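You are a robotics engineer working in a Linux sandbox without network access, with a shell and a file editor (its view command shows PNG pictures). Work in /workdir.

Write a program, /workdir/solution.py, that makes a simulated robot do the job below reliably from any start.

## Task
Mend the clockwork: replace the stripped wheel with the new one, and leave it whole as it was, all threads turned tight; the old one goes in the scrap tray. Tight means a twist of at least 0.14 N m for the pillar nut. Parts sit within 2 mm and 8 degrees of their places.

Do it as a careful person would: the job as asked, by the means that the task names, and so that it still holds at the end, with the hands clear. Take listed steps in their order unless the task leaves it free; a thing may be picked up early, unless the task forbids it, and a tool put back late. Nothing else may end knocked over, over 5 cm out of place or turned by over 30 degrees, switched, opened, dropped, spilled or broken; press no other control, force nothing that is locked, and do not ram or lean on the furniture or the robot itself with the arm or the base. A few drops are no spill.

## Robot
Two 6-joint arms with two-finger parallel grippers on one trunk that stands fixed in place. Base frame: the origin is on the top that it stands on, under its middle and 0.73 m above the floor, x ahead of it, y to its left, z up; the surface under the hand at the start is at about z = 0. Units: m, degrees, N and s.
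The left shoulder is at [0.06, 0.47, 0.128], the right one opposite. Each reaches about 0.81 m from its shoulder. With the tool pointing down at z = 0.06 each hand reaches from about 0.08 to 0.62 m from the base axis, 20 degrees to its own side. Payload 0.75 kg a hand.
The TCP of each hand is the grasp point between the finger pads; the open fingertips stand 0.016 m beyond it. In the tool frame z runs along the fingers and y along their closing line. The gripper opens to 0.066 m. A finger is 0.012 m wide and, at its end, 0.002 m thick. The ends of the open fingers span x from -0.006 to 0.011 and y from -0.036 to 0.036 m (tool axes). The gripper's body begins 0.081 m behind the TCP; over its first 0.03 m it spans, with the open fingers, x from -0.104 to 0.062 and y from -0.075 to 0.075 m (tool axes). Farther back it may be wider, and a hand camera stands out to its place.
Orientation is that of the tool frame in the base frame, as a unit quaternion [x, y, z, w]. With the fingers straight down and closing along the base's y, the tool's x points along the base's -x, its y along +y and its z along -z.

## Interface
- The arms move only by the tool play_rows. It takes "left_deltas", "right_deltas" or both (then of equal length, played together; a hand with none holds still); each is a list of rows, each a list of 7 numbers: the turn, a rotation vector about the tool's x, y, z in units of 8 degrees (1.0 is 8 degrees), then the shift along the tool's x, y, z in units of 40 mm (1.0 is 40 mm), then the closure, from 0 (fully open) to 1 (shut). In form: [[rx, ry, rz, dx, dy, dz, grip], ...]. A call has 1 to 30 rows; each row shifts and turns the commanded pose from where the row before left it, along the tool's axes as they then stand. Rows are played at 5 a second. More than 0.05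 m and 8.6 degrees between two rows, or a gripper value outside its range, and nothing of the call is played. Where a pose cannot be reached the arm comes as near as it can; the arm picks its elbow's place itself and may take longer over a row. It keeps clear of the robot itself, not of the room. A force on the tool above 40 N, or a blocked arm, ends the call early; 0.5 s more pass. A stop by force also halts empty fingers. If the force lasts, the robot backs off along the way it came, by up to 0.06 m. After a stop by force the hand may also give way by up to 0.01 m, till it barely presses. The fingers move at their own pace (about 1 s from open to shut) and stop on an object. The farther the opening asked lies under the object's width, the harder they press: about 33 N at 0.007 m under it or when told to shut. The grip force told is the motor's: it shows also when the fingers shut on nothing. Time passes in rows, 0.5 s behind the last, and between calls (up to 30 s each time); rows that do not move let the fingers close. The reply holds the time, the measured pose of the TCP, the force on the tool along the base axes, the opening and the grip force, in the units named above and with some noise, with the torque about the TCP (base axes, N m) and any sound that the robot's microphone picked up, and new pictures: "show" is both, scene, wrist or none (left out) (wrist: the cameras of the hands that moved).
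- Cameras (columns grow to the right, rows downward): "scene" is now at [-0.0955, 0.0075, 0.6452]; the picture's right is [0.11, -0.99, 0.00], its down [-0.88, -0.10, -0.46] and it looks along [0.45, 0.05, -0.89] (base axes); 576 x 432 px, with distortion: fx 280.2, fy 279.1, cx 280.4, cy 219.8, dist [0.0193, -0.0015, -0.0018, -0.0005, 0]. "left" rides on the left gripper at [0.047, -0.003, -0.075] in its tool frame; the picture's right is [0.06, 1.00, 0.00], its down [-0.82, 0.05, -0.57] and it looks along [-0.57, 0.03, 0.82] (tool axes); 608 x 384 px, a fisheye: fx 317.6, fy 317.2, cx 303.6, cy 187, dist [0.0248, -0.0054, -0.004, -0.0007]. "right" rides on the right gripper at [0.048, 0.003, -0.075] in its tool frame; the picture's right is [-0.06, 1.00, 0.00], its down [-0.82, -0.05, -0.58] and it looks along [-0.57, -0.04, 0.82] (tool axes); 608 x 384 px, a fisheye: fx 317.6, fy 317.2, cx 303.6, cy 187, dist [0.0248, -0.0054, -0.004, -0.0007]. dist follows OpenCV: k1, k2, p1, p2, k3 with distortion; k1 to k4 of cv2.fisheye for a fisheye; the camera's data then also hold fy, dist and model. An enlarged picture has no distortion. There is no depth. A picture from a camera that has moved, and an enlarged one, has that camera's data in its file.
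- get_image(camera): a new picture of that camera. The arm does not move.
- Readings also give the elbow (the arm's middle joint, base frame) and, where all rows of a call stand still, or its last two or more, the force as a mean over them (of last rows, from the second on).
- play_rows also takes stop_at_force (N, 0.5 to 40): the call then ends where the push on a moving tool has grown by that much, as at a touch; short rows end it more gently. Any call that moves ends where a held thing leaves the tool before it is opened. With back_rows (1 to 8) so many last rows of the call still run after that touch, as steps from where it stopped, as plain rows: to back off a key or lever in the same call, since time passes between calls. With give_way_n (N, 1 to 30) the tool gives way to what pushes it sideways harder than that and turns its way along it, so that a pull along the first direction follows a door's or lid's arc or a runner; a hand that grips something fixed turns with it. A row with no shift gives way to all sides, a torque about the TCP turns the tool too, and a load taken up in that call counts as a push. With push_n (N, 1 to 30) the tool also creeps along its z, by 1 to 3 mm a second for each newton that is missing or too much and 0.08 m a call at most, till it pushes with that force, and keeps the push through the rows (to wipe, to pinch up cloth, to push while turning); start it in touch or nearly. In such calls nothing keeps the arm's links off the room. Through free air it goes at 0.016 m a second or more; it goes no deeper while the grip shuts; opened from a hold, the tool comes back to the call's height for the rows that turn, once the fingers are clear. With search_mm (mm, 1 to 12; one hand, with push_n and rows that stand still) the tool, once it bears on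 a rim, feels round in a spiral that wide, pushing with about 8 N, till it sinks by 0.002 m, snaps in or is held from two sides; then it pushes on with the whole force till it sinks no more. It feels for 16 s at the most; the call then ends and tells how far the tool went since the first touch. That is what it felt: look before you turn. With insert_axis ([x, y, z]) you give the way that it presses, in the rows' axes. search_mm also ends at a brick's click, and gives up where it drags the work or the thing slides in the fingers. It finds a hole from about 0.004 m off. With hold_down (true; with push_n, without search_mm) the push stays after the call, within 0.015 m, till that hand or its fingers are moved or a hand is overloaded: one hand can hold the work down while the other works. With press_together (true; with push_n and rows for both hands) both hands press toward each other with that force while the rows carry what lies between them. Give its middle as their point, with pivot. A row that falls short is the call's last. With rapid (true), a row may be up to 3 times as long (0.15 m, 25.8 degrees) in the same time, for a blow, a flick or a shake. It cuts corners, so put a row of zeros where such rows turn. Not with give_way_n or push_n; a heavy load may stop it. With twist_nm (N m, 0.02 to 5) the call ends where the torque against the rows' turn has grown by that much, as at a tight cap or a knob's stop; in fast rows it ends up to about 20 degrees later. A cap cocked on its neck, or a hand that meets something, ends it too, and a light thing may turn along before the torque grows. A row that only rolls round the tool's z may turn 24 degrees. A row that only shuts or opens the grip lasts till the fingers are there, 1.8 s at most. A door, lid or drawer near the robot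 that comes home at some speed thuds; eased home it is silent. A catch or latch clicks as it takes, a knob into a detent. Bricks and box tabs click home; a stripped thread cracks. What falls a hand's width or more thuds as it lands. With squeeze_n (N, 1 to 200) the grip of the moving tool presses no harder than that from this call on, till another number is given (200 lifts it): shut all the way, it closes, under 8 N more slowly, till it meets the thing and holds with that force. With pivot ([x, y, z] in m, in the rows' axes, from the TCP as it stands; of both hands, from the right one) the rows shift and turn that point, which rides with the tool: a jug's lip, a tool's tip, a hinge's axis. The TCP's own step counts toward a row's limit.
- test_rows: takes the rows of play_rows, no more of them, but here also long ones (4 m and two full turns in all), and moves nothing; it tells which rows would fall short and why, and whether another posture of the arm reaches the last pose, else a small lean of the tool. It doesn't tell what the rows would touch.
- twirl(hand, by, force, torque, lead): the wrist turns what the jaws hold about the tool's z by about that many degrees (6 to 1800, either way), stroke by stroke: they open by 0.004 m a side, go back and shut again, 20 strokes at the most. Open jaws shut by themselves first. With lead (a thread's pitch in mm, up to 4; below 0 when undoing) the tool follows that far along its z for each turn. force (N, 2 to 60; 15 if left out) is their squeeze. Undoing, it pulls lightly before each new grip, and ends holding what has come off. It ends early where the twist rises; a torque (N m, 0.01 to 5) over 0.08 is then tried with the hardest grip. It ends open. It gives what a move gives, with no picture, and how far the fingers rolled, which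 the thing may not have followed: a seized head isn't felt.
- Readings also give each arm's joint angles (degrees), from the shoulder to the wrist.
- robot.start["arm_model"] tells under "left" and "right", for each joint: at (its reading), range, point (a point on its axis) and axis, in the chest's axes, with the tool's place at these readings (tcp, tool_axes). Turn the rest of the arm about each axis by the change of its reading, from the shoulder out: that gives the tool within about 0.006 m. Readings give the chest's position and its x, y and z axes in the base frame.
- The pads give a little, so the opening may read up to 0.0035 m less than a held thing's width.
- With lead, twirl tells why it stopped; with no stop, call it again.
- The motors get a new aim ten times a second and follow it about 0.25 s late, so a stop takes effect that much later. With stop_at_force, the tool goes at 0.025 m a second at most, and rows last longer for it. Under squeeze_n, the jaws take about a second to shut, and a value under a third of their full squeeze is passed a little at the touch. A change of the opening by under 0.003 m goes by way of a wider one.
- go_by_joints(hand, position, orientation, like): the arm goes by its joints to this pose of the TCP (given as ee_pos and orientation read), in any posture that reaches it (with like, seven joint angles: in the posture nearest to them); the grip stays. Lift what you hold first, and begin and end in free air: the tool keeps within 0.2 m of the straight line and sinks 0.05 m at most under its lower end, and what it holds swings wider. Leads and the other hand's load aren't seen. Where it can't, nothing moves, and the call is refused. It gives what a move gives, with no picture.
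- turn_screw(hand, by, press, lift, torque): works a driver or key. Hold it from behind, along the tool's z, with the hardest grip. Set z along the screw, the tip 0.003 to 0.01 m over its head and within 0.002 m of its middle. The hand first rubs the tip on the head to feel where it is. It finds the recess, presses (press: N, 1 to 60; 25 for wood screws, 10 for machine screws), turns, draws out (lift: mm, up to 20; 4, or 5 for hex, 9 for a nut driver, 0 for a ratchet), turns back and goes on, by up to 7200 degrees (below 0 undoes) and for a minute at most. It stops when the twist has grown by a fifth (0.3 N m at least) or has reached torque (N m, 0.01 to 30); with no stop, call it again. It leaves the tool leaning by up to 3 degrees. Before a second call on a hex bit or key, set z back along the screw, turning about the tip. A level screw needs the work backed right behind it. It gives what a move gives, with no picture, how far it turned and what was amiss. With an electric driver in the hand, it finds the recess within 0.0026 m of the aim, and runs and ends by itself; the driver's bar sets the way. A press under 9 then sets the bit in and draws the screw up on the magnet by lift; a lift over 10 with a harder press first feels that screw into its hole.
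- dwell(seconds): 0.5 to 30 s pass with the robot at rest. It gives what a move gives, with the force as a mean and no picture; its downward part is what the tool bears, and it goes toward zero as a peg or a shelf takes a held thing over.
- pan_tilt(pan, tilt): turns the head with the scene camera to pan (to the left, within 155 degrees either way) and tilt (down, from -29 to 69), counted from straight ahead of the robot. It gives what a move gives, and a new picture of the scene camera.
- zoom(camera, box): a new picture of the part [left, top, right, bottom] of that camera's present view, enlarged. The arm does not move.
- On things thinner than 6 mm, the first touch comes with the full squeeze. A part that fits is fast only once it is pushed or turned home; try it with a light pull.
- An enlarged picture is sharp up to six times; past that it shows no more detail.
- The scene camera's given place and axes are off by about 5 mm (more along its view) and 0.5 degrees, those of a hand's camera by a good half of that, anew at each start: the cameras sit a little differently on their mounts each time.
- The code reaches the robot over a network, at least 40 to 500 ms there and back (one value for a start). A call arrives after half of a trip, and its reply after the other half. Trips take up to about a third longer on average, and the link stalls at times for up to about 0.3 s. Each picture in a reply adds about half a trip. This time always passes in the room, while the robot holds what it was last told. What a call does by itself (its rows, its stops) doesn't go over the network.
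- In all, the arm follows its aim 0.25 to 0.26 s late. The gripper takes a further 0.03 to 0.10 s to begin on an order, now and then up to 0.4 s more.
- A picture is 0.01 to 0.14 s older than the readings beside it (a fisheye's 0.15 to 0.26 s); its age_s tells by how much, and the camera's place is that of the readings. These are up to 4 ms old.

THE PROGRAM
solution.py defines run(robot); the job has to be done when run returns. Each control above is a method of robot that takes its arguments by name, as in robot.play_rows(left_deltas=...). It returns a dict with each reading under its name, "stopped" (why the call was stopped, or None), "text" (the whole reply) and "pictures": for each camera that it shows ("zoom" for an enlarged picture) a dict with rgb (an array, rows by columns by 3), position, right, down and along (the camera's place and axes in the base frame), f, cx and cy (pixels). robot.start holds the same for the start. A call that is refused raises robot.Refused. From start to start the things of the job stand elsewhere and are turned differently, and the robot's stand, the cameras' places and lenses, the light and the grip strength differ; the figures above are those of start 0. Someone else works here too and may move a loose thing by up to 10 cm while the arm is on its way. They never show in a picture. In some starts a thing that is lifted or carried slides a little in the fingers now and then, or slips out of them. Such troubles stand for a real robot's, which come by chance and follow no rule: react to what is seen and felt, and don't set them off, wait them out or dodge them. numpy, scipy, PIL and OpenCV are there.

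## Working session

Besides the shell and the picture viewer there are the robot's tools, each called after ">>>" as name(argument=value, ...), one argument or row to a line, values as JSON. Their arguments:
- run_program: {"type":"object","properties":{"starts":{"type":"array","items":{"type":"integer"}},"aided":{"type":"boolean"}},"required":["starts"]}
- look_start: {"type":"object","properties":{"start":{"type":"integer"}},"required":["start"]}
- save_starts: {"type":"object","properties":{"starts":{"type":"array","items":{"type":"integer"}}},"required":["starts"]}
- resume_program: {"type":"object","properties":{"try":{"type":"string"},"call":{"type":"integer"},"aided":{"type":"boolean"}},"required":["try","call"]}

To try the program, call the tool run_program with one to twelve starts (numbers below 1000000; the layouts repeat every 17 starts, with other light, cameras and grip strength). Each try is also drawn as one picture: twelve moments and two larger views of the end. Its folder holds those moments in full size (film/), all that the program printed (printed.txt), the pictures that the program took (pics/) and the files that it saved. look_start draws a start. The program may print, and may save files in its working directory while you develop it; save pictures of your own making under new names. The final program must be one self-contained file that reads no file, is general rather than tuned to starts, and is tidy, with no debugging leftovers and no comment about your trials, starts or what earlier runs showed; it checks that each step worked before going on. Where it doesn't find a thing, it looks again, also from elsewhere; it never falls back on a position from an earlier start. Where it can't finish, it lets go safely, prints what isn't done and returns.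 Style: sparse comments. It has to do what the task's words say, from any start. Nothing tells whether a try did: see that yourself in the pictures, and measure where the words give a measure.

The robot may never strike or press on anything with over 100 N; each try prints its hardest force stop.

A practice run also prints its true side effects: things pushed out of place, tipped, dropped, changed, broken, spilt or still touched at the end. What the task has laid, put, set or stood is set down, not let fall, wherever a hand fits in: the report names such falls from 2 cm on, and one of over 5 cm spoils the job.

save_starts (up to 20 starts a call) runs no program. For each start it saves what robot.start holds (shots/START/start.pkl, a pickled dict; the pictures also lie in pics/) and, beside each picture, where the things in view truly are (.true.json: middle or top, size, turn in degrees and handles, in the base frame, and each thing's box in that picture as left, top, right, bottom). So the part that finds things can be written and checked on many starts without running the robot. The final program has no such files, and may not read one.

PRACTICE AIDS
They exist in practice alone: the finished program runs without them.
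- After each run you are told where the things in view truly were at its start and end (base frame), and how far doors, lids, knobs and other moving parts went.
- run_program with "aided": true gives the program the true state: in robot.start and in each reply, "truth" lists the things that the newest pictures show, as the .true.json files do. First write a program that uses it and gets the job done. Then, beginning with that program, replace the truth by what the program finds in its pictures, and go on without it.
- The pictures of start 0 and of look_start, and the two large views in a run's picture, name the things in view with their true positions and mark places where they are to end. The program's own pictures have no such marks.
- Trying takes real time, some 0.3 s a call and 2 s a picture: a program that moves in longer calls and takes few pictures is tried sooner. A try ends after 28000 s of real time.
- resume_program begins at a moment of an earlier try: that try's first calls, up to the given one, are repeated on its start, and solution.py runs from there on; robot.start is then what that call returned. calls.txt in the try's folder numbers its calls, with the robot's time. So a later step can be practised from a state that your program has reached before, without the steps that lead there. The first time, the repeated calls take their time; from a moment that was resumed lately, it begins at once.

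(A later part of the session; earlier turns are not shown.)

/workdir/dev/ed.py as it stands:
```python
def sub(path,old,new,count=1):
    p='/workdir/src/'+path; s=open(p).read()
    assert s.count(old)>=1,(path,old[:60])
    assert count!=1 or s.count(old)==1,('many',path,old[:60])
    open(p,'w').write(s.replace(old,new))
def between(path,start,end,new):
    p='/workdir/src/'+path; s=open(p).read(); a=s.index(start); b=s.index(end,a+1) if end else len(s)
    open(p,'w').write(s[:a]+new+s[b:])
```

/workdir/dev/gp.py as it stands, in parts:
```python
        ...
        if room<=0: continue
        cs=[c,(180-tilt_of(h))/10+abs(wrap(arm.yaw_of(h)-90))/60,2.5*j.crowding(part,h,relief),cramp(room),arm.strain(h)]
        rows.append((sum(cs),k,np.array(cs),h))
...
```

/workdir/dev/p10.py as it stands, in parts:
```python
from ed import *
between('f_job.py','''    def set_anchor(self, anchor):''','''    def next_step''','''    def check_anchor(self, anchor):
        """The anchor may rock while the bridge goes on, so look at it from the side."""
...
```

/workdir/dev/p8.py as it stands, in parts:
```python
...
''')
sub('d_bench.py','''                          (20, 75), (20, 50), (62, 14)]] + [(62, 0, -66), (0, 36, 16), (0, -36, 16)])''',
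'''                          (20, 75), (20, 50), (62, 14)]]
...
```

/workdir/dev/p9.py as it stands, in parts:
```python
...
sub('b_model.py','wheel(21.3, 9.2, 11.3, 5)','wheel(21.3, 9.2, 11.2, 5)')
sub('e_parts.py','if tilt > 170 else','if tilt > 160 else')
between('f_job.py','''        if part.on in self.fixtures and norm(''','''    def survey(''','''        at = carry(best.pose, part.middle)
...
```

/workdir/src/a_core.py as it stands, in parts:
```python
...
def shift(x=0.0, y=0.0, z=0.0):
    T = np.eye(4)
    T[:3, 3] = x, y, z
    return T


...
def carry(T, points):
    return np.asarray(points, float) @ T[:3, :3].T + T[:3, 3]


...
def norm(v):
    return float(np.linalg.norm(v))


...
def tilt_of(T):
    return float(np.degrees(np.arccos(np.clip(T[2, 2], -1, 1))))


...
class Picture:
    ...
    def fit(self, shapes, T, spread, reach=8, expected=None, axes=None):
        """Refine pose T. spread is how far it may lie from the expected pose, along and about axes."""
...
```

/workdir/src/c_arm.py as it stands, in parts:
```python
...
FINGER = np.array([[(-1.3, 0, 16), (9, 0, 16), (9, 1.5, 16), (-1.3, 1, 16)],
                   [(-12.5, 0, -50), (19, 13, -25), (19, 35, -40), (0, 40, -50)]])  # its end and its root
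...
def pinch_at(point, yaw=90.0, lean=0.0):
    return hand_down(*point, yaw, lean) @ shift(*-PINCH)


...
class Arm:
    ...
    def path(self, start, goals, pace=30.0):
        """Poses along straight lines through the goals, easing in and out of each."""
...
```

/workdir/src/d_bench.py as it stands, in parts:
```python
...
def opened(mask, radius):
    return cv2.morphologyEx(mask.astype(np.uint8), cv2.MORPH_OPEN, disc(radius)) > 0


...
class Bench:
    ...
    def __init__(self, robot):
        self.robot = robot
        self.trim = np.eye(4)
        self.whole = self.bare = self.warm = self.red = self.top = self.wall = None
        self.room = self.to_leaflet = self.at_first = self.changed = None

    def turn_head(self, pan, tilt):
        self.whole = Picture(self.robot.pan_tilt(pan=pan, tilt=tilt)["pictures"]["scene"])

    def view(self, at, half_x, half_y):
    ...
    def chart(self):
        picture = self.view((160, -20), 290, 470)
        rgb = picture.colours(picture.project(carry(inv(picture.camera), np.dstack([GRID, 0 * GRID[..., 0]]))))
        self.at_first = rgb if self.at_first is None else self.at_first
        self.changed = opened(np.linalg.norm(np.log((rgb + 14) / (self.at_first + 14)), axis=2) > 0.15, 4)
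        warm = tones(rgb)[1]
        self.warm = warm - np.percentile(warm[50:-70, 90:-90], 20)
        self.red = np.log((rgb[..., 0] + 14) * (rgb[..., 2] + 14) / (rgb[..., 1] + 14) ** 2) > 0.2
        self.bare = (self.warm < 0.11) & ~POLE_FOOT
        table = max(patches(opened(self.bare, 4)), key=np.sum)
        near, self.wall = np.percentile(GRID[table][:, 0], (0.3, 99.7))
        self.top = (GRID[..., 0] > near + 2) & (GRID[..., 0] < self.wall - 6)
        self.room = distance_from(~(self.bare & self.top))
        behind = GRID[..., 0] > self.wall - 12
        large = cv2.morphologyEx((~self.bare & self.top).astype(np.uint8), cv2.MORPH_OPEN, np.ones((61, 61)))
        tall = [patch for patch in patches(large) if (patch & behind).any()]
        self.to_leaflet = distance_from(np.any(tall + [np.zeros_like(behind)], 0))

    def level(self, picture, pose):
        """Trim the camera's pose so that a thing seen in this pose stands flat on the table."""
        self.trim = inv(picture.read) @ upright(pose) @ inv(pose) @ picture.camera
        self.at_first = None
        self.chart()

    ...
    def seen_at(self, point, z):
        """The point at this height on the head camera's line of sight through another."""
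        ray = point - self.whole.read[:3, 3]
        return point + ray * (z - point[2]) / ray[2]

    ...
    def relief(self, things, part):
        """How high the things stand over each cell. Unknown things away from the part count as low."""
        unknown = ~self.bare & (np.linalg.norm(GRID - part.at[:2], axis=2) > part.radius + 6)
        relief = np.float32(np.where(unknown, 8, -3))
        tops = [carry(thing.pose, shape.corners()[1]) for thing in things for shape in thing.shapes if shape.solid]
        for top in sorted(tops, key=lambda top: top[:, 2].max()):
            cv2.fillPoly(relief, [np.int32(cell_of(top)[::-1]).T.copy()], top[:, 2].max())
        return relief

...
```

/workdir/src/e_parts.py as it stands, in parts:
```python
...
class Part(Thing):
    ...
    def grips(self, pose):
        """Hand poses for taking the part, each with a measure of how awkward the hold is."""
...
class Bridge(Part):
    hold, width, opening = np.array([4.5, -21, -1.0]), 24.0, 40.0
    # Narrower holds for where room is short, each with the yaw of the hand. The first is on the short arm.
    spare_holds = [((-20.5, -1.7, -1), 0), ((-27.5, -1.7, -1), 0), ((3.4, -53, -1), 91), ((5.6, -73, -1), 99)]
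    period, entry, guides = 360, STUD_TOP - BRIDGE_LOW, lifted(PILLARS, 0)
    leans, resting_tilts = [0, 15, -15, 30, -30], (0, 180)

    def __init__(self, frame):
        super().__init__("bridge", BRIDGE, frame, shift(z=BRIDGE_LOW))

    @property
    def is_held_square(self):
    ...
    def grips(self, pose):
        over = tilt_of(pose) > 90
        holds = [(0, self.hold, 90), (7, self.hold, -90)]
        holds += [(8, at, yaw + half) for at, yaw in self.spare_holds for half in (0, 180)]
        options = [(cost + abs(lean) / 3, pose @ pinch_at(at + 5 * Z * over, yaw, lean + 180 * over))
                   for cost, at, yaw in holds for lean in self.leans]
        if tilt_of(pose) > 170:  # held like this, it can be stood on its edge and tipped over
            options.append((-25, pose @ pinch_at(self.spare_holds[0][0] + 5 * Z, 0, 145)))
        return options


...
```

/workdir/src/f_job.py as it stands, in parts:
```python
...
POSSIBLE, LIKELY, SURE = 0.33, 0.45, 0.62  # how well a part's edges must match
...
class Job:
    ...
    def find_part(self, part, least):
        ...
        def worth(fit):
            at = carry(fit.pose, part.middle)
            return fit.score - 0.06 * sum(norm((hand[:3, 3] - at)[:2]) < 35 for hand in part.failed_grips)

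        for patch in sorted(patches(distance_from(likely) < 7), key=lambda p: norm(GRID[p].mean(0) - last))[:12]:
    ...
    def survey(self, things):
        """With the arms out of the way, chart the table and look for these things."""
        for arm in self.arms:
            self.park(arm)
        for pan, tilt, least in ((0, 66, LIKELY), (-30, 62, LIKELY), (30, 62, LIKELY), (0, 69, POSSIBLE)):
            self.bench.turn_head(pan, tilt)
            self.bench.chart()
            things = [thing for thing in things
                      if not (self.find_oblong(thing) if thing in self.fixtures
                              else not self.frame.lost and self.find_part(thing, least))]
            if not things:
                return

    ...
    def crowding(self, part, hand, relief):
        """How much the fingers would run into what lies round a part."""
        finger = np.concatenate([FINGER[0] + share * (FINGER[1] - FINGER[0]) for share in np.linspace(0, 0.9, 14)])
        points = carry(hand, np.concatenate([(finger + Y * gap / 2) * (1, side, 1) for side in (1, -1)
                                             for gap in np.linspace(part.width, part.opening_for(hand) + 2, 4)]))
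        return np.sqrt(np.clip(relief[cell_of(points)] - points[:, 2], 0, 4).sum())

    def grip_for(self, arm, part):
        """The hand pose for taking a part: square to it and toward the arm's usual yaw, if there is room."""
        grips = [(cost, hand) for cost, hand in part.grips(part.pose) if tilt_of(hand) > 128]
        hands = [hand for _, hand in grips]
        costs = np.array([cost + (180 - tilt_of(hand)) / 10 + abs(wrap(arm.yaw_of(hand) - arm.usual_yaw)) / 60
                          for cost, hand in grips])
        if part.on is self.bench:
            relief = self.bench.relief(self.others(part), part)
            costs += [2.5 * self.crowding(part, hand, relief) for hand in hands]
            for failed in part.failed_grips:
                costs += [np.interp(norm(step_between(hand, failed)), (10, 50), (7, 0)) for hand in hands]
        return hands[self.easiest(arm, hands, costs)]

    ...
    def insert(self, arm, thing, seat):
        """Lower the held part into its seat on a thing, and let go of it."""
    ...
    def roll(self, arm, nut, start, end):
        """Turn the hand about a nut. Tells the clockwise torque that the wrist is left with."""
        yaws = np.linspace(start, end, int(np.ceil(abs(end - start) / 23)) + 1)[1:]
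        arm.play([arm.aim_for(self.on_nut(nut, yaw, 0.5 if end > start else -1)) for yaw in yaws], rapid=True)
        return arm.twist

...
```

View /workdir/pics/a.png

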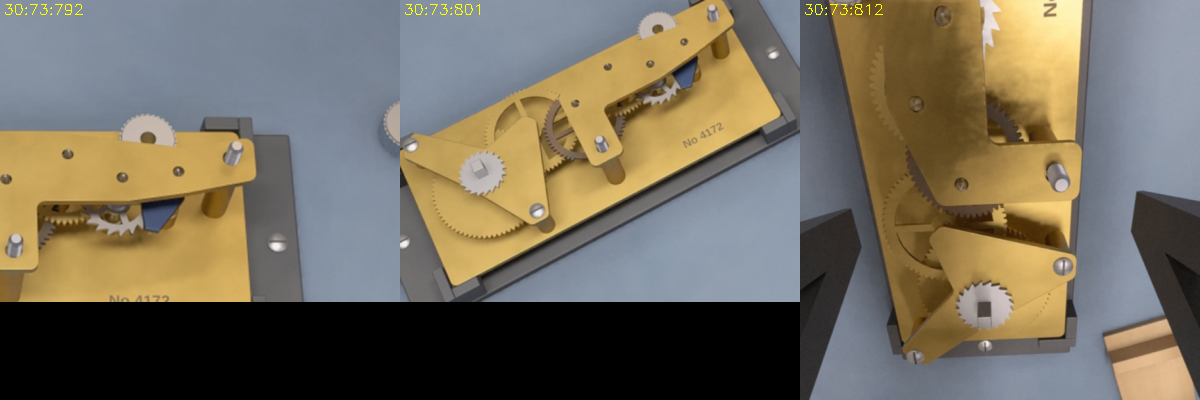

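```bash
cd /workdir/dev; cat > /tmp/e.py <<'E'
import sys; sys.path.insert(0,'/workdir/dev')
from ed import *
sub('d_bench.py','''        self.room = self.to_leaflet = self.at_first = self.changed = None
''','''        self.room = self.to_leaflet = self.gaze = self.changed = None
        self.first_charts = {}
''')
sub('d_bench.py','''    def turn_head(self, pan, tilt):
''','''    def turn_head(self, pan, tilt):
        self.gaze = pan, tilt
''')
sub('d_bench.py','''        self.at_first = rgb if self.at_first is None else self.at_first
        self.changed = opened(np.linalg.norm(np.log((rgb + 14) / (self.at_first + 14)), axis=2) > 0.15, 4)''','''        first = self.first_charts.setdefault(self.gaze, rgb)
        self.changed = opened(np.linalg.norm(np.log((rgb + 14) / (first + 14)), axis=2) > 0.15, 4)''')
sub('d_bench.py','''        self.at_first = None
''','''        self.first_charts.clear()
''')
sub('f_job.py','(0, 69, POSSIBLE)','(0, 66, POSSIBLE)')
sub('d_bench.py','relief = np.float32(np.where(unknown, 8, -3))','''table = min(carry(part.pose, part.corners)[:, 2].min(), 3)
        relief = np.float32(np.where(unknown, 8, table - 1.2))''')
sub('e_parts.py','''    # Narrower holds for where room is short, each with the yaw of the hand. The first is on the short arm.
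    spare_holds = [((-20.5, -1.7, -1), 0), ((-27.5, -1.7, -1), 0),''','''    # Narrower holds for where room is short, each with the yaw of the hand.
    spare_holds = [((-17, -1.7, -1), 0), ((-27, -1.7, -1), 0),''')
sub('e_parts.py','pinch_at(self.spare_holds[0][0] + 5 * Z, 0, 145)','pinch_at((-20.5, -1.7, 4), 0, 145)')
sub('f_job.py','''        finger = np.concatenate([FINGER[0] + share * (FINGER[1] - FINGER[0]) for share in np.linspace(0, 0.9, 14)])
''','''        end, root = np.concatenate([FINGER, (FINGER + np.roll(FINGER, 1, axis=1)) / 2], axis=1)
        finger = np.concatenate([end + share * (root - end) for share in np.linspace(0, 0.9, 14)])
''')
sub('f_job.py','costs += [2.5 * self.crowding','costs += [1.8 * self.crowding')
sub('f_job.py','''            return fit.score - 0.06 * sum(norm((hand[:3, 3] - at)[:2]) < 35 for hand in part.failed_grips)
''','''            in_vain = sum(norm((hand[:3, 3] - at)[:2]) < 35 for hand in part.failed_grips)
            return fit.score - 0.06 * in_vain - part.astray * min(0.1, norm(bench.seen_at(at, 0)[:2] - last) / 1000)
''')
E
python3 /tmp/e.py; sed -i 's/2\.5\*j.crowding/1.8*j.crowding/' gp.py; grep -n at_first ../src/*.py; ./mk.sh e20;  python3 gp.py 30:73:601 30:73:313 30:77:246 30:77:388 30:78:589 30:78:275 30:78:346 29:73:272 29:73:824 29:80:336 2>/dev/null | awk '/^[23]/{c=0} c++<4'
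```

```text
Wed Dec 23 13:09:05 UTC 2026
30:73:601 at [220.78 -52.49  12.65] 27.359835801403726 true [0.216, -0.052, 0.013] 28 frame [175.63 -35.75   0.  ]
  hold 0 lean 0 sum 14.9 [ 0.    2.97 11.89  0.    0.  ] yaw-bearing 9
  hold 5 lean -30 sum 19.5 [18.    1.54  0.    0.    0.  ] yaw-bearing 93
  hold 4 lean 30 sum 20.0 [18.    2.01  0.    0.    0.  ] yaw-bearing -85
30:73:313 at [ 235.12 -103.02   11.85] 24.72812100950244 true [0.231, -0.103, 0.012] 25 frame [175.99 -35.81   0.  ]
  hold 2 lean 0 sum 11.9 [8.  3.9 0.  0.  0. ] yaw-bearing -62
  hold 3 lean 0 sum 12.0 [8.   4.05 0.   0.   0.  ] yaw-bearing 116
  hold 7 lean 0 sum 18.4 [8.   5.38 4.95 0.11 0.  ] yaw-bearing -145
30:77:246 at [198.92 -77.16  50.1 ] 33.3092582727425 true [0.217, -0.074, 0.013] 29 frame [172.27 -39.62   0.  ]
  hold 0 lean 0 sum 3.4 [0.   3.41 0.   0.   0.  ] yaw-bearing 25
  hold 6 lean 0 sum 11.4 [8.   3.42 0.   0.   0.  ] yaw-bearing 27
  hold 8 lean 0 sum 12.5 [8.   3.57 0.   0.93 0.  ] yaw-bearing 37
30:77:388 at [220.91 -75.25  12.72] 27.39011325747638 true [0.22, -0.07, 0.013] 28 frame [172.17 -39.61   0.  ]
  hold 0 lean 0 sum 14.7 [ 0.    2.86 11.89  0.    0.  ] yaw-bearing 16
  hold 6 lean 0 sum 17.4 [8.   2.84 6.59 0.   0.  ] yaw-bearing 18
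  hold 5 lean -15 sum 17.8 [13.    2.61  2.23  0.    0.  ] yaw-bearing 101
30:78:589 at [ 92.76 -64.39  15.13] 2.4789836586619853 true [0.085, -0.065, 0.021] 1 frame [126.06  16.33   0.  ]
  hold 8 lean 0 sum 8.8 [8.   0.83 0.   0.   0.  ] yaw-bearing 43
  hold 2 lean 0 sum 9.3 [8.   1.31 0.   0.   0.  ] yaw-bearing -62
  hold 4 lean 0 sum 10.7 [8.   1.31 0.   1.42 0.  ] yaw-bearing -63
30:78:275 at [ 95.17 -88.11  17.14] 16.30153066016447 true [0.09, -0.09, 0.016] 16 frame [126.3   16.34   0.  ]
  hold 0 lean -15 sum 7.0 [5.   1.29 0.67 0.   0.  ] yaw-bearing -19
  hold 8 lean 0 sum 10.0 [8.   1.95 0.   0.   0.  ] yaw-bearing -14
  hold 6 lean 0 sum 10.1 [8.   2.08 0.   0.   0.  ] yaw-bearing -20
30:78:346 at [177.58 -15.6   10.78] 22.203199364299138 true [0.172, -0.018, 0.011] 23 frame [126.08  16.37   0.  ]
  hold 3 lean -15 sum 17.5 [13.    1.93  0.    2.56  0.  ] yaw-bearing 85
  hold 2 lean 15 sum 25.8 [13.    2.52  0.   10.24  0.  ] yaw-bearing -93
  hold 7 lean 0 sum 27.0 [8.   4.95 9.58 4.47 0.  ] yaw-bearing 179
29:73:272 at [ 224.53 -131.83   12.47] 26.729705473945014 true [0.22, -0.131, 0.013] 27 frame [175.68 -35.35   0.  ]
  hold 6 lean 0 sum 17.5 [8.   2.8  6.65 0.   0.  ] yaw-bearing 21
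  hold 0 lean 0 sum 18.7 [ 0.    2.82 15.87  0.06  0.  ] yaw-bearing 18
  hold 5 lean 0 sum 20.4 [8.   4.03 8.38 0.   0.  ] yaw-bearing 103
29:73:824 at [ 202.35 -171.24   10.84] 157.8184914191735 true [0.198, -0.17, 0.012] 157 frame [175.83 -35.99   0.  ]
  hold 6 lean 0 sum 22.7 [8.   4.79 5.89 3.99 0.  ] yaw-bearing -127
  hold 7 lean 0 sum 22.9 [8.   2.65 5.97 6.25 0.  ] yaw-bearing 51
  hold 0 lean 0 sum 23.8 [0.   4.77 9.28 9.74 0.  ] yaw-bearing -131
29:80:336 at [ 290.53 -230.88    2.01] 179.39006517579043 true [0.288, -0.226, 0.002] 180 frame [174.64  61.47   0.  ]
  hold 10 lean 0 sum 1.2 [-25.     6.49  11.46   8.28   0.  ] yaw-bearing -128
  hold 0 lean 0 sum 1.6 [0.   1.56 0.   0.   0.  ] yaw-bearing 134
  hold 3 lean 0 sum 8.1 [8.   0.06 0.   0.   0.  ] yaw-bearing 48
```

```bash
cd /workdir/dev; cat > /tmp/e.py <<'E'
import sys; sys.path.insert(0,'/workdir/dev')
from ed import *
between('e_parts.py','''    def grips(self, pose):
        over =''','class Arbor','''    def grips(self, pose):
        over, options = tilt_of(pose) > 90, []
        holds = [(0, self.hold, 90), (7, self.hold, -90)]
        holds += [(8, at, yaw + half) for at, yaw in self.spare_holds for half in (0, 180)]
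        for (cost, at, yaw), lean in product(holds, self.leans):
            hand = pose @ pinch_at(at + 5 * Z * over, yaw, lean + 180 * over) @ shift(z=-abs(lean) / 15)
            options.append((cost + abs(lean) / 3 + 20 * abs(hand[2, 1]), hand))
        if tilt_of(pose) > 170:  # held like this, it can be stood on its edge and tipped over
            options.append((-25, pose @ pinch_at((-20.5, -1.7, 1.3), 0, 145)))
        return options


''')
E
python3 /tmp/e.py; ./mk.sh e20;  python3 gp.py 30:73:601 30:73:313 30:77:282 30:77:388 30:78:589 30:78:275 30:78:346 29:73:272 29:73:824 29:80:336 29:80:409 29:75:326 2>/dev/null | awk '/^[23]/{c=0} c++<4'
```

```text
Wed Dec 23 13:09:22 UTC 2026
30:73:601 at [220.78 -52.49  12.65] 27.359835801403726 true [0.216, -0.052, 0.013] 28 frame [175.63 -35.75   0.  ]
  hold 5 lean -15 sum 15.7 [13.2  2.5  0.   0.   0. ] yaw-bearing 94
  hold 4 lean 15 sum 16.2 [13.2   2.97  0.    0.    0.  ] yaw-bearing -84
  hold 2 lean 0 sum 20.8 [8.2  4.47 8.17 0.   0.  ] yaw-bearing -83
30:73:313 at [ 235.12 -103.02   11.85] 24.72812100950244 true [0.231, -0.103, 0.012] 25 frame [175.99 -35.81   0.  ]
  hold 2 lean 0 sum 11.9 [8.02 3.9  0.   0.   0.  ] yaw-bearing -62
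  hold 3 lean 0 sum 12.1 [8.02 4.05 0.   0.   0.  ] yaw-bearing 116
  hold 5 lean 0 sum 18.6 [8.02 4.05 6.49 0.   0.  ] yaw-bearing 115
30:77:282 at [214.17 -79.6   14.11] 28.802089472475117 true [0.217, -0.074, 0.013] 29 frame [172.27 -39.63   0.  ]
  hold 2 lean 0 sum 20.5 [8.31 4.55 7.66 0.   0.  ] yaw-bearing -79
  hold 3 lean 0 sum 20.6 [8.31 4.21 8.12 0.   0.  ] yaw-bearing 100
  hold 5 lean 0 sum 22.4 [8.31 4.21 9.87 0.   0.  ] yaw-bearing 98
30:77:388 at [220.91 -75.25  12.72] 27.39011325747638 true [0.22, -0.07, 0.013] 28 frame [172.17 -39.61   0.  ]
  hold 5 lean -15 sum 15.8 [13.14  2.61  0.    0.    0.  ] yaw-bearing 101
  hold 4 lean 15 sum 16.0 [13.14  2.86  0.    0.    0.  ] yaw-bearing -77
  hold 2 lean 0 sum 20.7 [8.14 4.36 8.15 0.   0.  ] yaw-bearing -76
30:78:589 at [ 92.76 -64.39  15.13] 2.4789836586619853 true [0.085, -0.065, 0.021] 1 frame [126.06  16.33   0.  ]
  hold 8 lean 0 sum 9.0 [8.17 0.83 0.   0.   0.  ] yaw-bearing 43
  hold 2 lean 0 sum 10.1 [8.81 1.31 0.   0.   0.  ] yaw-bearing -62
  hold 4 lean 0 sum 11.5 [8.81 1.31 0.   1.42 0.  ] yaw-bearing -63
30:78:275 at [ 95.17 -88.11  17.14] 16.30153066016447 true [0.09, -0.09, 0.016] 16 frame [126.3   16.34   0.  ]
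  hold 0 lean -15 sum 9.1 [7.83 1.29 0.   0.   0.  ] yaw-bearing -19
  hold 8 lean 0 sum 12.0 [10.04  1.95  0.    0.    0.  ] yaw-bearing -14
  hold 6 lean 0 sum 12.8 [10.75  2.08  0.    0.    0.  ] yaw-bearing -20
30:78:346 at [177.58 -15.6   10.78] 22.203199364299138 true [0.172, -0.018, 0.011] 23 frame [126.08  16.37   0.  ]
  hold 3 lean -15 sum 17.6 [13.07  1.93  0.    2.56  0.  ] yaw-bearing 85
  hold 2 lean 15 sum 25.8 [13.07  2.52  0.   10.24  0.  ] yaw-bearing -93
  hold 5 lean -15 sum 27.7 [13.07  1.93  9.32  3.39  0.  ] yaw-bearing 84
29:73:272 at [ 224.53 -131.83   12.47] 26.729705473945014 true [0.22, -0.131, 0.013] 27 frame [175.68 -35.35   0.  ]
  hold 5 lean -15 sum 17.1 [13.14  2.53  1.4   0.    0.  ] yaw-bearing 103
  hold 4 lean 15 sum 17.1 [13.14  2.82  1.11  0.    0.  ] yaw-bearing -75
  hold 2 lean 0 sum 25.3 [ 8.14  4.32 12.76  0.05  0.  ] yaw-bearing -74
29:73:824 at [ 202.35 -171.24   10.84] 157.8184914191735 true [0.198, -0.17, 0.012] 157 frame [175.83 -35.99   0.  ]
  hold 6 lean 0 sum 30.2 [15.54  4.79  5.89  3.99  0.  ] yaw-bearing -127
  hold 7 lean 0 sum 30.4 [15.54  2.65  5.97  6.25  0.  ] yaw-bearing 51
  hold 0 lean 0 sum 31.3 [7.54 4.77 9.28 9.74 0.  ] yaw-bearing -131
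29:80:336 at [ 290.53 -230.88    2.01] 179.39006517579043 true [0.288, -0.226, 0.002] 180 frame [174.64  61.47   0.  ]
  hold 10 lean 0 sum -13.0 [-25.     6.49   0.     5.46   0.  ] yaw-bearing -128
  hold 0 lean 0 sum 1.6 [0.03 1.56 0.   0.   0.  ] yaw-bearing 134
  hold 3 lean 0 sum 8.3 [8.21 0.06 0.   0.   0.  ] yaw-bearing 48
29:80:409 at [190.19   1.22  34.57] 25.40144511334111 true [0.183, 0.004, 0.044] 26 frame [174.66  61.48   0.  ]
  hold 8 lean 0 sum 18.1 [10.64  2.96  4.4   0.1   0.  ] yaw-bearing 44
  hold 9 lean 0 sum 21.4 [10.64  5.12  4.19  1.44  0.  ] yaw-bearing -135
  hold 4 lean 15 sum 24.2 [20.65  3.56  0.    0.    0.  ] yaw-bearing -65
29:75:326 at [167.24  14.19  55.62] 29.575662565272392 true [0.162, 0.003, 0.059] 30 frame [174.54  75.73   0.  ]
  hold 8 lean 0 sum 19.8 [15.45  3.12  0.    0.    1.21] yaw-bearing 2
  hold 9 lean 0 sum 22.5 [15.45  5.8   0.    0.    1.21] yaw-bearing -177
  hold 0 lean 0 sum 26.2 [ 8.37  3.27 13.47  0.    1.09] yaw-bearing -5
```

>>> run_program(
  starts=[81,82,83,84,85,86,87,88,89,90,91,92],
  aided=true,
)

```text
start 81: the program ran to its end; ended at 1416 s after 986 calls; force stops 0; side effects: none; picture: runs/031_start81/film.png
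truly, at the start (base frame, m): new wheel middle [0.298, 0.027, 0.021], turned 114.0 degrees; fourth wheel middle [0.18, 0.044, 0.04], turned -90.0 degrees; escape wheel middle [0.172, 0.026, 0.04], turned -90.0 degrees; blue anchor middle [0.173, 0.011, 0.04], turned -90.0 degrees; train bridge middle [0.163, 0.026, 0.057], turned -90.0 degrees; pillar nut middle [0.145, 0.063, 0.063], turned -90.0 degrees; pillar nut middle [0.179, -0.011, 0.063], turned -90.0 degrees; stripped wheel middle [0.171, 0.065, 0.04], turned -90.0 degrees; scrap tray top [0.027, 0.287, 0.004], turned -73.0 degrees; leaflet middle [0.331, 0.359, 0.133], turned -88.0 degrees; brass frame middle [0.171, 0.065, 0.043], turned -90.0 degrees; scrap tray middle [0.027, 0.287, 0.011], turned -73.0 degrees; bridge rest middle [0.073, 0.164, 0.007], turned -60.0 degrees
truly, at the end (base frame, m): new wheel middle [0.171, 0.065, 0.04], turned 89.0 degrees; fourth wheel middle [0.18, 0.044, 0.04], turned -90.0 degrees; escape wheel middle [0.171, 0.026, 0.04], turned -91.0 degrees; blue anchor middle [0.173, 0.011, 0.04], turned -89.0 degrees; train bridge middle [0.163, 0.026, 0.057], turned -90.0 degrees; pillar nut middle [0.145, 0.063, 0.063], turned -20.0 degrees; pillar nut middle [0.179, -0.011, 0.063], turned -44.0 degrees; stripped wheel middle [0.027, 0.286, 0.025], turned -90.0 degrees; scrap tray top [0.027, 0.287, 0.004], turned -73.0 degrees; leaflet middle [0.331, 0.359, 0.133], turned -88.0 degrees; scrap tray middle [0.027, 0.287, 0.011], turned -73.0 degrees; arbor block middle [0.103, -0.163, 0.009], turned -77.0 degrees; bridge rest middle [0.073, 0.164, 0.007], turned -60.0 degrees; brass frame middle [0.171, 0.065, 0.043], turned -90.0 degrees
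The clockwork is mended.

start 82: the program ran to its end; ended at 1249 s after 863 calls; force stops 0; side effects: none; picture: runs/031_start82/film.png
truly, at the start (base frame, m): new wheel middle [0.038, -0.196, 0.021], turned 18.0 degrees; fourth wheel middle [0.18, -0.106, 0.04], turned -90.0 degrees; escape wheel middle [0.172, -0.124, 0.04], turned -90.0 degrees; blue anchor middle [0.173, -0.139, 0.04], turned -90.0 degrees; train bridge middle [0.163, -0.124, 0.057], turned -90.0 degrees; pillar nut middle [0.145, -0.087, 0.063], turned -90.0 degrees; pillar nut middle [0.179, -0.161, 0.063], turned -90.0 degrees; stripped wheel middle [0.171, -0.085, 0.04], turned -90.0 degrees; scrap tray top [0.034, 0.123, 0.004], turned -115.0 degrees; arbor block middle [0.176, -0.35, 0.009], turned -102.0 degrees; leaflet middle [0.331, 0.202, 0.133], turned -88.0 degrees; brass frame middle [0.171, -0.085, 0.043], turned -90.0 degrees; bridge rest middle [0.18, 0.166, 0.007], turned -80.0 degrees
truly, at the end (base frame, m): new wheel middle [0.171, -0.085, 0.04], turned -1.0 degrees; fourth wheel middle [0.18, -0.106, 0.04], turned -90.0 degrees; escape wheel middle [0.171, -0.124, 0.04], turned -90.0 degrees; blue anchor middle [0.173, -0.138, 0.04], turned -89.0 degrees; train bridge middle [0.163, -0.123, 0.057], turned -90.0 degrees; pillar nut middle [0.145, -0.087, 0.063], turned -133.0 degrees; pillar nut middle [0.179, -0.161, 0.063], turned 5.0 degrees; stripped wheel middle [0.035, 0.122, 0.025], turned -61.0 degrees; scrap tray top [0.034, 0.123, 0.004], turned -115.0 degrees; leaflet middle [0.331, 0.202, 0.133], turned -88.0 degrees; arbor block middle [0.175, -0.352, 0.009], turned -102.0 degrees; bridge rest middle [0.18, 0.166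, 0.007], turned -80.0 degrees; scrap tray middle [0.034, 0.123, 0.011], turned -115.0 degrees; brass frame middle [0.171, -0.085, 0.043], turned -90.0 degrees
The clockwork is mended.

start 83: the program ran to its end; ended at 1391 s after 938 calls; force stops 0; side effects: none; picture: runs/031_start83/film.png
truly, at the start (base frame, m): new wheel middle [0.142, -0.199, 0.021], turned 118.0 degrees; fourth wheel middle [0.13, -0.056, 0.04], turned -90.0 degrees; escape wheel middle [0.122, -0.074, 0.04], turned -90.0 degrees; blue anchor middle [0.123, -0.089, 0.04], turned -90.0 degrees; train bridge middle [0.113, -0.074, 0.057], turned -90.0 degrees; pillar nut middle [0.095, -0.037, 0.063], turned -90.0 degrees; pillar nut middle [0.129, -0.111, 0.063], turned -90.0 degrees; stripped wheel middle [0.121, -0.035, 0.04], turned -90.0 degrees; scrap tray top [0.005, 0.204, 0.004], turned -89.0 degrees; arbor block middle [0.012, -0.198, 0.009], turned -95.0 degrees; brass frame middle [0.121, -0.035, 0.043], turned -90.0 degrees; leaflet middle [0.283, 0.312, 0.133], turned -92.0 degrees
truly, at the end (base frame, m): new wheel middle [0.121, -0.035, 0.04], turned 90.0 degrees; fourth wheel middle [0.13, -0.056, 0.04], turned -91.0 degrees; escape wheel middle [0.121, -0.074, 0.04], turned -90.0 degrees; blue anchor middle [0.123, -0.089, 0.04], turned -90.0 degrees; train bridge middle [0.112, -0.074, 0.057], turned -90.0 degrees; pillar nut middle [0.095, -0.037, 0.063], turned 92.0 degrees; pillar nut middle [0.129, -0.111, 0.063], turned -83.0 degrees; stripped wheel middle [0.005, 0.204, 0.025], turned -89.0 degrees; scrap tray top [0.005, 0.203, 0.004], turned -89.0 degrees; leaflet middle [0.283, 0.312, 0.133], turned -92.0 degrees; arbor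 block middle [0.013, -0.201, 0.009], turned -95.0 degrees; bridge rest middle [0.133, 0.135, 0.007], turned -100.0 degrees; scrap tray middle [0.005, 0.203, 0.011], turned -89.0 degrees; brass frame middle [0.121, -0.035, 0.043], turned -90.0 degrees
The clockwork is mended.

start 84: the program ran to its end; ended at 1321 s after 950 calls; force stops 0; side effects: none; picture: runs/031_start84/film.png
truly, at the start (base frame, m): new wheel middle [0.035, -0.094, 0.021], turned -121.0 degrees; fourth wheel middle [0.18, -0.056, 0.04], turned -90.0 degrees; escape wheel middle [0.172, -0.074, 0.04], turned -90.0 degrees; blue anchor middle [0.173, -0.089, 0.04], turned -90.0 degrees; train bridge middle [0.163, -0.074, 0.057], turned -90.0 degrees; pillar nut middle [0.145, -0.037, 0.063], turned -90.0 degrees; pillar nut middle [0.179, -0.111, 0.063], turned -90.0 degrees; stripped wheel middle [0.171, -0.035, 0.04], turned -90.0 degrees; scrap tray top [0.074, 0.172, 0.004], turned -57.0 degrees; brass frame middle [0.171, -0.035, 0.043], turned -90.0 degrees; arbor block middle [0.244, -0.315, 0.009], turned -127.0 degrees; bridge rest middle [0.185, 0.212, 0.007], turned -107.0 degrees; leaflet middle [0.351, 0.305, 0.133], turned -90.0 degrees; scrap tray middle [0.074, 0.172, 0.011], turned -57.0 degrees
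truly, at the end (base frame, m): new wheel middle [0.171, -0.035, 0.04], turned -90.0 degrees; fourth wheel middle [0.18, -0.056, 0.04], turned -90.0 degrees; escape wheel middle [0.171, -0.074, 0.04], turned -90.0 degrees; blue anchor middle [0.173, -0.088, 0.04], turned -89.0 degrees; train bridge middle [0.163, -0.073, 0.057], turned -91.0 degrees; pillar nut middle [0.145, -0.037, 0.063], turned -39.0 degrees; pillar nut middle [0.179, -0.111, 0.063], turned -133.0 degrees; stripped wheel middle [0.074, 0.171, 0.025], turned -91.0 degrees; scrap tray top [0.074, 0.171, 0.004], turned -57.0 degrees; leaflet middle [0.351, 0.305, 0.133], turned -90.0 degrees; bridge rest middle [0.185, 0.212, 0.007], turned -107.0 degrees; arbor block middle [0.245, -0.314, 0.009], turned -128.0 degrees; scrap tray middle [0.074, 0.171, 0.011], turned -57.0 degrees; brass frame middle [0.171, -0.035, 0.043], turned -90.0 degrees
The clockwork is mended.

start 85: the program ran to its end; ended at 1230 s after 863 calls; force stops 0; side effects: none; picture: runs/031_start85/film.png
truly, at the start (base frame, m): new wheel middle [0.069, -0.167, 0.021], turned 124.0 degrees; fourth wheel middle [0.18, -0.056, 0.04], turned -90.0 degrees; escape wheel middle [0.172, -0.074, 0.04], turned -90.0 degrees; blue anchor middle [0.173, -0.089, 0.04], turned -90.0 degrees; train bridge middle [0.163, -0.074, 0.057], turned -90.0 degrees; pillar nut middle [0.145, -0.037, 0.063], turned -90.0 degrees; pillar nut middle [0.179, -0.111, 0.063], turned -90.0 degrees; stripped wheel middle [0.171, -0.035, 0.04], turned -90.0 degrees; scrap tray top [0.112, 0.3, 0.004], turned -78.0 degrees; arbor block middle [0.184, -0.324, 0.009], turned -68.0 degrees; leaflet middle [0.322, 0.302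, 0.133], turned -88.0 degrees; brass frame middle [0.171, -0.035, 0.043], turned -90.0 degrees; bridge rest middle [0.103, 0.173, 0.007], turned -64.0 degrees; scrap tray middle [0.112, 0.3, 0.011], turned -78.0 degrees
truly, at the end (base frame, m): new wheel middle [0.171, -0.035, 0.04], turned 89.0 degrees; fourth wheel middle [0.18, -0.056, 0.04], turned -90.0 degrees; escape wheel middle [0.171, -0.074, 0.04], turned -90.0 degrees; blue anchor middle [0.173, -0.089, 0.04], turned -90.0 degrees; train bridge middle [0.162, -0.074, 0.057], turned -91.0 degrees; pillar nut middle [0.145, -0.037, 0.063], turned -39.0 degrees; pillar nut middle [0.179, -0.111, 0.063], turned -54.0 degrees; stripped wheel middle [0.113, 0.3, 0.025], turned -90.0 degrees; scrap tray top [0.112, 0.3, 0.004], turned -78.0 degrees; leaflet middle [0.322, 0.302, 0.133], turned -88.0 degrees; scrap tray middle [0.112, 0.3, 0.011], turned -78.0 degrees; arbor block middle [0.184, -0.324, 0.009], turned -68.0 degrees; bridge rest middle [0.103, 0.173, 0.007], turned -64.0 degrees; brass frame middle [0.171, -0.035, 0.043], turned -90.0 degrees
The clockwork is mended.

start 86: the program ran to its end; ended at 1524 s after 940 calls; force stops 0; side effects: none; picture: runs/031_start86/film.png
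truly, at the start (base frame, m): new wheel middle [0.042, -0.095, 0.021], turned 63.0 degrees; fourth wheel middle [0.18, -0.106, 0.04], turned -90.0 degrees; escape wheel middle [0.172, -0.124, 0.04], turned -90.0 degrees; blue anchor middle [0.173, -0.139, 0.04], turned -90.0 degrees; train bridge middle [0.163, -0.124, 0.057], turned -90.0 degrees; pillar nut middle [0.145, -0.087, 0.063], turned -90.0 degrees; pillar nut middle [0.179, -0.161, 0.063], turned -90.0 degrees; stripped wheel middle [0.171, -0.085, 0.04], turned -90.0 degrees; scrap tray top [0.041, 0.212, 0.004], turned -81.0 degrees; arbor block middle [0.189, -0.35, 0.009], turned -56.0 degrees; leaflet middle [0.336, 0.204, 0.133], turned -90.0 degrees; brass frame middle [0.171, -0.085, 0.043], turned -90.0 degrees
truly, at the end (base frame, m): new wheel middle [0.171, -0.085, 0.04], turned 90.0 degrees; fourth wheel middle [0.18, -0.106, 0.04], turned -90.0 degrees; escape wheel middle [0.171, -0.124, 0.04], turned -91.0 degrees; blue anchor middle [0.173, -0.139, 0.04], turned -90.0 degrees; train bridge middle [0.163, -0.124, 0.057], turned -90.0 degrees; pillar nut middle [0.145, -0.087, 0.063], turned -99.0 degrees; pillar nut middle [0.179, -0.161, 0.063], turned 40.0 degrees; stripped wheel middle [0.041, 0.212, 0.025], turned -90.0 degrees; scrap tray top [0.041, 0.212, 0.004], turned -81.0 degrees; arbor block middle [0.189, -0.351, 0.009], turned -56.0 degrees; leaflet middle [0.336, 0.204, 0.133], turned -90.0 degrees; scrap tray middle [0.041, 0.212, 0.011], turned -81.0 degrees; brass frame middle [0.171, -0.085, 0.043], turned -90.0 degrees; bridge rest middle [0.185, 0.079, 0.007], turned -114.0 degrees
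The clockwork is mended.

start 87: the program ran to its end; ended at 1600 s after 879 calls; force stops 0; side effects: none; picture: runs/031_start87/film.png
truly, at the start (base frame, m): new wheel middle [0.075, -0.086, 0.021], turned -53.0 degrees; fourth wheel middle [0.18, -0.056, 0.04], turned -90.0 degrees; escape wheel middle [0.172, -0.074, 0.04], turned -90.0 degrees; blue anchor middle [0.173, -0.089, 0.04], turned -90.0 degrees; train bridge middle [0.163, -0.074, 0.057], turned -90.0 degrees; pillar nut middle [0.145, -0.037, 0.063], turned -90.0 degrees; pillar nut middle [0.179, -0.111, 0.063], turned -90.0 degrees; stripped wheel middle [0.171, -0.035, 0.04], turned -90.0 degrees; scrap tray top [0.036, 0.138, 0.004], turned -92.0 degrees; brass frame middle [0.171, -0.035, 0.043], turned -90.0 degrees; leaflet middle [0.308, 0.308, 0.133], turned -91.0 degrees; bridge rest middle [0.152, 0.232, 0.007], turned -120.0 degrees; arbor block middle [0.116, -0.305, 0.009], turned -124.0 degrees; scrap tray middle [0.036, 0.138, 0.011], turned -92.0 degrees
truly, at the end (base frame, m): new wheel middle [0.171, -0.035, 0.04], turned 0.0 degrees; fourth wheel middle [0.18, -0.056, 0.04], turned -90.0 degrees; escape wheel middle [0.171, -0.074, 0.04], turned -90.0 degrees; blue anchor middle [0.173, -0.089, 0.04], turned -90.0 degrees; train bridge middle [0.163, -0.075, 0.057], turned -90.0 degrees; pillar nut middle [0.145, -0.037, 0.063], turned -128.0 degrees; pillar nut middle [0.179, -0.111, 0.063], turned -88.0 degrees; stripped wheel middle [0.036, 0.138, 0.025], turned -90.0 degrees; scrap tray top [0.036, 0.138, 0.004], turned -92.0 degrees; leaflet middle [0.308, 0.308, 0.133], turned -91.0 degrees; arbor block middle [0.115, -0.306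, 0.009], turned -124.0 degrees; bridge rest middle [0.152, 0.232, 0.007], turned -120.0 degrees; scrap tray middle [0.036, 0.138, 0.011], turned -92.0 degrees; brass frame middle [0.171, -0.035, 0.043], turned -90.0 degrees
The clockwork is mended.

start 88: the program ran to its end; ended at 1527 s after 940 calls; force stops 0; side effects: none; picture: runs/031_start88/film.png
truly, at the start (base frame, m): new wheel middle [0.285, -0.125, 0.021], turned 58.0 degrees; fourth wheel middle [0.18, -0.006, 0.04], turned -90.0 degrees; escape wheel middle [0.172, -0.024, 0.04], turned -90.0 degrees; blue anchor middle [0.173, -0.039, 0.04], turned -90.0 degrees; train bridge middle [0.163, -0.024, 0.057], turned -90.0 degrees; pillar nut middle [0.145, 0.013, 0.063], turned -90.0 degrees; pillar nut middle [0.179, -0.061, 0.063], turned -90.0 degrees; stripped wheel middle [0.171, 0.015, 0.04], turned -90.0 degrees; scrap tray top [0.036, 0.227, 0.004], turned -126.0 degrees; leaflet middle [0.338, 0.396, 0.133], turned -91.0 degrees; bridge rest middle [0.178, 0.19, 0.007], turned -57.0 degrees; brass frame middle [0.171, 0.015, 0.043], turned -90.0 degrees; arbor block middle [0.147, -0.212, 0.009], turned -106.0 degrees; scrap tray middle [0.036, 0.227, 0.011], turned -126.0 degrees
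truly, at the end (base frame, m): new wheel middle [0.171, 0.015, 0.04], turned 89.0 degrees; fourth wheel middle [0.18, -0.006, 0.04], turned -90.0 degrees; escape wheel middle [0.171, -0.024, 0.04], turned -90.0 degrees; blue anchor middle [0.173, -0.039, 0.04], turned -90.0 degrees; train bridge middle [0.163, -0.024, 0.057], turned -90.0 degrees; pillar nut middle [0.145, 0.013, 0.063], turned -29.0 degrees; pillar nut middle [0.179, -0.061, 0.063], turned 56.0 degrees; stripped wheel middle [0.036, 0.227, 0.025], turned -90.0 degrees; scrap tray top [0.036, 0.227, 0.004], turned -126.0 degrees; arbor block middle [0.146, -0.215, 0.009], turned -107.0 degrees; scrap tray middle [0.036, 0.227, 0.011], turned -126.0 degrees; leaflet middle [0.338, 0.396, 0.133], turned -91.0 degrees; bridge rest middle [0.178, 0.19, 0.007], turned -57.0 degrees; brass frame middle [0.171, 0.015, 0.043], turned -90.0 degrees
The clockwork is mended.

start 89: the program ran to its end; ended at 1535 s after 950 calls; force stops 0; side effects: none; picture: runs/031_start89/film.png
truly, at the start (base frame, m): new wheel middle [0.28, -0.068, 0.021], turned 32.0 degrees; fourth wheel middle [0.18, -0.106, 0.04], turned -90.0 degrees; escape wheel middle [0.172, -0.124, 0.04], turned -90.0 degrees; blue anchor middle [0.173, -0.139, 0.04], turned -90.0 degrees; train bridge middle [0.163, -0.124, 0.057], turned -90.0 degrees; pillar nut middle [0.145, -0.087, 0.063], turned -90.0 degrees; pillar nut middle [0.179, -0.161, 0.063], turned -90.0 degrees; stripped wheel middle [0.171, -0.085, 0.04], turned -90.0 degrees; scrap tray top [0.133, 0.241, 0.004], turned -87.0 degrees; arbor block middle [0.146, -0.303, 0.009], turned -117.0 degrees; leaflet middle [0.346, 0.264, 0.133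], turned -91.0 degrees; bridge rest middle [0.157, 0.074, 0.007], turned -71.0 degrees; brass frame middle [0.171, -0.085, 0.043], turned -90.0 degrees; scrap tray middle [0.133, 0.241, 0.011], turned -87.0 degrees
truly, at the end (base frame, m): new wheel middle [0.171, -0.085, 0.04], turned -1.0 degrees; fourth wheel middle [0.18, -0.106, 0.04], turned -90.0 degrees; escape wheel middle [0.171, -0.124, 0.04], turned -90.0 degrees; blue anchor middle [0.173, -0.139, 0.04], turned -90.0 degrees; train bridge middle [0.163, -0.124, 0.057], turned -91.0 degrees; pillar nut middle [0.145, -0.087, 0.063], turned -141.0 degrees; pillar nut middle [0.179, -0.161, 0.063], turned -24.0 degrees; stripped wheel middle [0.133, 0.244, 0.025], turned -91.0 degrees; scrap tray top [0.133, 0.241, 0.004], turned -87.0 degrees; leaflet middle [0.346, 0.264, 0.133], turned -91.0 degrees; arbor block middle [0.146, -0.305, 0.009], turned -117.0 degrees; scrap tray middle [0.133, 0.241, 0.011], turned -87.0 degrees; brass frame middle [0.171, -0.085, 0.043], turned -90.0 degrees; bridge rest middle [0.157, 0.074, 0.007], turned -71.0 degrees
The clockwork is mended.

start 90: the program ran to its end; ended at 1280 s after 924 calls; force stops 0; side effects: none; picture: runs/031_start90/film.png
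truly, at the start (base frame, m): new wheel middle [0.052, -0.176, 0.021], turned 77.0 degrees; fourth wheel middle [0.18, -0.056, 0.04], turned -90.0 degrees; escape wheel middle [0.172, -0.074, 0.04], turned -90.0 degrees; blue anchor middle [0.173, -0.089, 0.04], turned -90.0 degrees; train bridge middle [0.163, -0.074, 0.057], turned -90.0 degrees; pillar nut middle [0.145, -0.037, 0.063], turned -90.0 degrees; pillar nut middle [0.179, -0.111, 0.063], turned -90.0 degrees; stripped wheel middle [0.171, -0.035, 0.04], turned -90.0 degrees; scrap tray top [0.05, 0.258, 0.004], turned -54.0 degrees; brass frame middle [0.171, -0.035, 0.043], turned -90.0 degrees; bridge rest middle [0.078, 0.099, 0.007], turned -72.0 degrees; leaflet middle [0.311, 0.332, 0.133], turned -89.0 degrees; arbor block middle [0.179, -0.313, 0.009], turned -114.0 degrees; scrap tray middle [0.05, 0.258, 0.011], turned -54.0 degrees
truly, at the end (base frame, m): new wheel middle [0.171, -0.035, 0.04], turned 90.0 degrees; fourth wheel middle [0.18, -0.056, 0.04], turned -90.0 degrees; escape wheel middle [0.171, -0.074, 0.04], turned -90.0 degrees; blue anchor middle [0.173, -0.089, 0.04], turned -89.0 degrees; train bridge middle [0.163, -0.074, 0.057], turned -90.0 degrees; pillar nut middle [0.145, -0.037, 0.063], turned -86.0 degrees; pillar nut middle [0.179, -0.111, 0.063], turned -17.0 degrees; stripped wheel middle [0.05, 0.256, 0.025], turned -90.0 degrees; scrap tray top [0.05, 0.258, 0.004], turned -54.0 degrees; leaflet middle [0.311, 0.332, 0.133], turned -89.0 degrees; arbor block middle [0.18, -0.315, 0.009], turned -114.0 degrees; scrap tray middle [0.05, 0.258, 0.011], turned -54.0 degrees; bridge rest middle [0.078, 0.099, 0.007], turned -72.0 degrees; brass frame middle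 [0.171, -0.035, 0.043], turned -90.0 degrees
The clockwork is mended.

start 91: the program ran to its end; ended at 1741 s after 988 calls; force stops 0; side effects: none; picture: runs/031_start91/film.png
truly, at the start (base frame, m): new wheel middle [0.33, -0.028, 0.021], turned -138.0 degrees; fourth wheel middle [0.13, -0.006, 0.04], turned -90.0 degrees; escape wheel middle [0.122, -0.024, 0.04], turned -90.0 degrees; blue anchor middle [0.123, -0.039, 0.04], turned -90.0 degrees; train bridge middle [0.113, -0.024, 0.057], turned -90.0 degrees; pillar nut middle [0.095, 0.013, 0.063], turned -90.0 degrees; pillar nut middle [0.129, -0.061, 0.063], turned -90.0 degrees; stripped wheel middle [0.121, 0.015, 0.04], turned -90.0 degrees; scrap tray top [0.008, 0.265, 0.004], turned -71.0 degrees; leaflet middle [0.275, 0.342, 0.133], turned -93.0 degrees; brass frame middle [0.121, 0.015, 0.043], turned -90.0 degrees; bridge rest middle [0.029, 0.133, 0.007], turned -106.0 degrees; scrap tray middle [0.008, 0.265, 0.011], turned -71.0 degrees; arbor block middle [0.19, -0.268, 0.009], turned -84.0 degrees
truly, at the end (base frame, m): new wheel middle [0.121, 0.015, 0.04], turned 170.0 degrees; fourth wheel middle [0.13, -0.006, 0.04], turned -90.0 degrees; escape wheel middle [0.121, -0.024, 0.04], turned -90.0 degrees; blue anchor middle [0.123, -0.039, 0.04], turned -90.0 degrees; train bridge middle [0.113, -0.024, 0.057], turned -90.0 degrees; pillar nut middle [0.095, 0.013, 0.063], turned 46.0 degrees; pillar nut middle [0.129, -0.061, 0.063], turned -104.0 degrees; stripped wheel middle [0.008, 0.248, 0.021], turned -90.0 degrees; scrap tray top [0.008, 0.265, 0.004], turned -71.0 degrees; leaflet middle [0.275, 0.342, 0.133], turned -93.0 degrees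; arbor block middle [0.188, -0.271, 0.009], turned -84.0 degrees; scrap tray middle [0.008, 0.265, 0.011], turned -71.0 degrees; bridge rest middle [0.029, 0.133, 0.007], turned -106.0 degrees; brass frame middle [0.121, 0.015, 0.043], turned -90.0 degrees
The clockwork is mended.

start 92: the program ran to its end; ended at 1503 s after 988 calls; force stops 0; side effects: none; picture: runs/031_start92/film.png
truly, at the start (base frame, m): new wheel middle [0.167, -0.152, 0.021], turned -49.0 degrees; fourth wheel middle [0.18, 0.044, 0.04], turned -90.0 degrees; escape wheel middle [0.172, 0.026, 0.04], turned -90.0 degrees; blue anchor middle [0.173, 0.011, 0.04], turned -90.0 degrees; train bridge middle [0.163, 0.026, 0.057], turned -90.0 degrees; pillar nut middle [0.145, 0.063, 0.063], turned -90.0 degrees; pillar nut middle [0.179, -0.011, 0.063], turned -90.0 degrees; stripped wheel middle [0.171, 0.065, 0.04], turned -90.0 degrees; scrap tray top [0.076, 0.292, 0.004], turned -98.0 degrees; brass frame middle [0.171, 0.065, 0.043], turned -90.0 degrees; leaflet middle [0.335, 0.347, 0.133], turned -88.0 degrees; arbor block middle [0.031, -0.171, 0.009], turned -85.0 degrees; bridge rest middle [0.055, 0.163, 0.007], turned -121.0 degrees; scrap tray middle [0.076, 0.292, 0.011], turned -98.0 degrees
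truly, at the end (base frame, m): new wheel middle [0.171, 0.065, 0.04], turned -89.0 degrees; fourth wheel middle [0.18, 0.044, 0.04], turned -90.0 degrees; escape wheel middle [0.171, 0.026, 0.04], turned -90.0 degrees; blue anchor middle [0.173, 0.011, 0.04], turned -90.0 degrees; train bridge middle [0.163, 0.026, 0.057], turned -90.0 degrees; pillar nut middle [0.145, 0.063, 0.063], turned -124.0 degrees; pillar nut middle [0.179, -0.011, 0.063], turned -56.0 degrees; stripped wheel middle [0.079, 0.278, 0.021], turned -92.0 degrees; scrap tray top [0.076, 0.292, 0.004], turned -98.0 degrees; leaflet middle [0.335, 0.347, 0.133], turned -88.0 degrees; scrap tray middle [0.076, 0.292, 0.011], turned -98.0 degrees; arbor block middle [0.031, -0.175, 0.009], turned -86.0 degrees; bridge rest middle [0.055, 0.163, 0.007], turned -121.0 degrees; brass frame middle [0.171, 0.065, 0.043], turned -90.0 degrees
The clockwork is mended.
```

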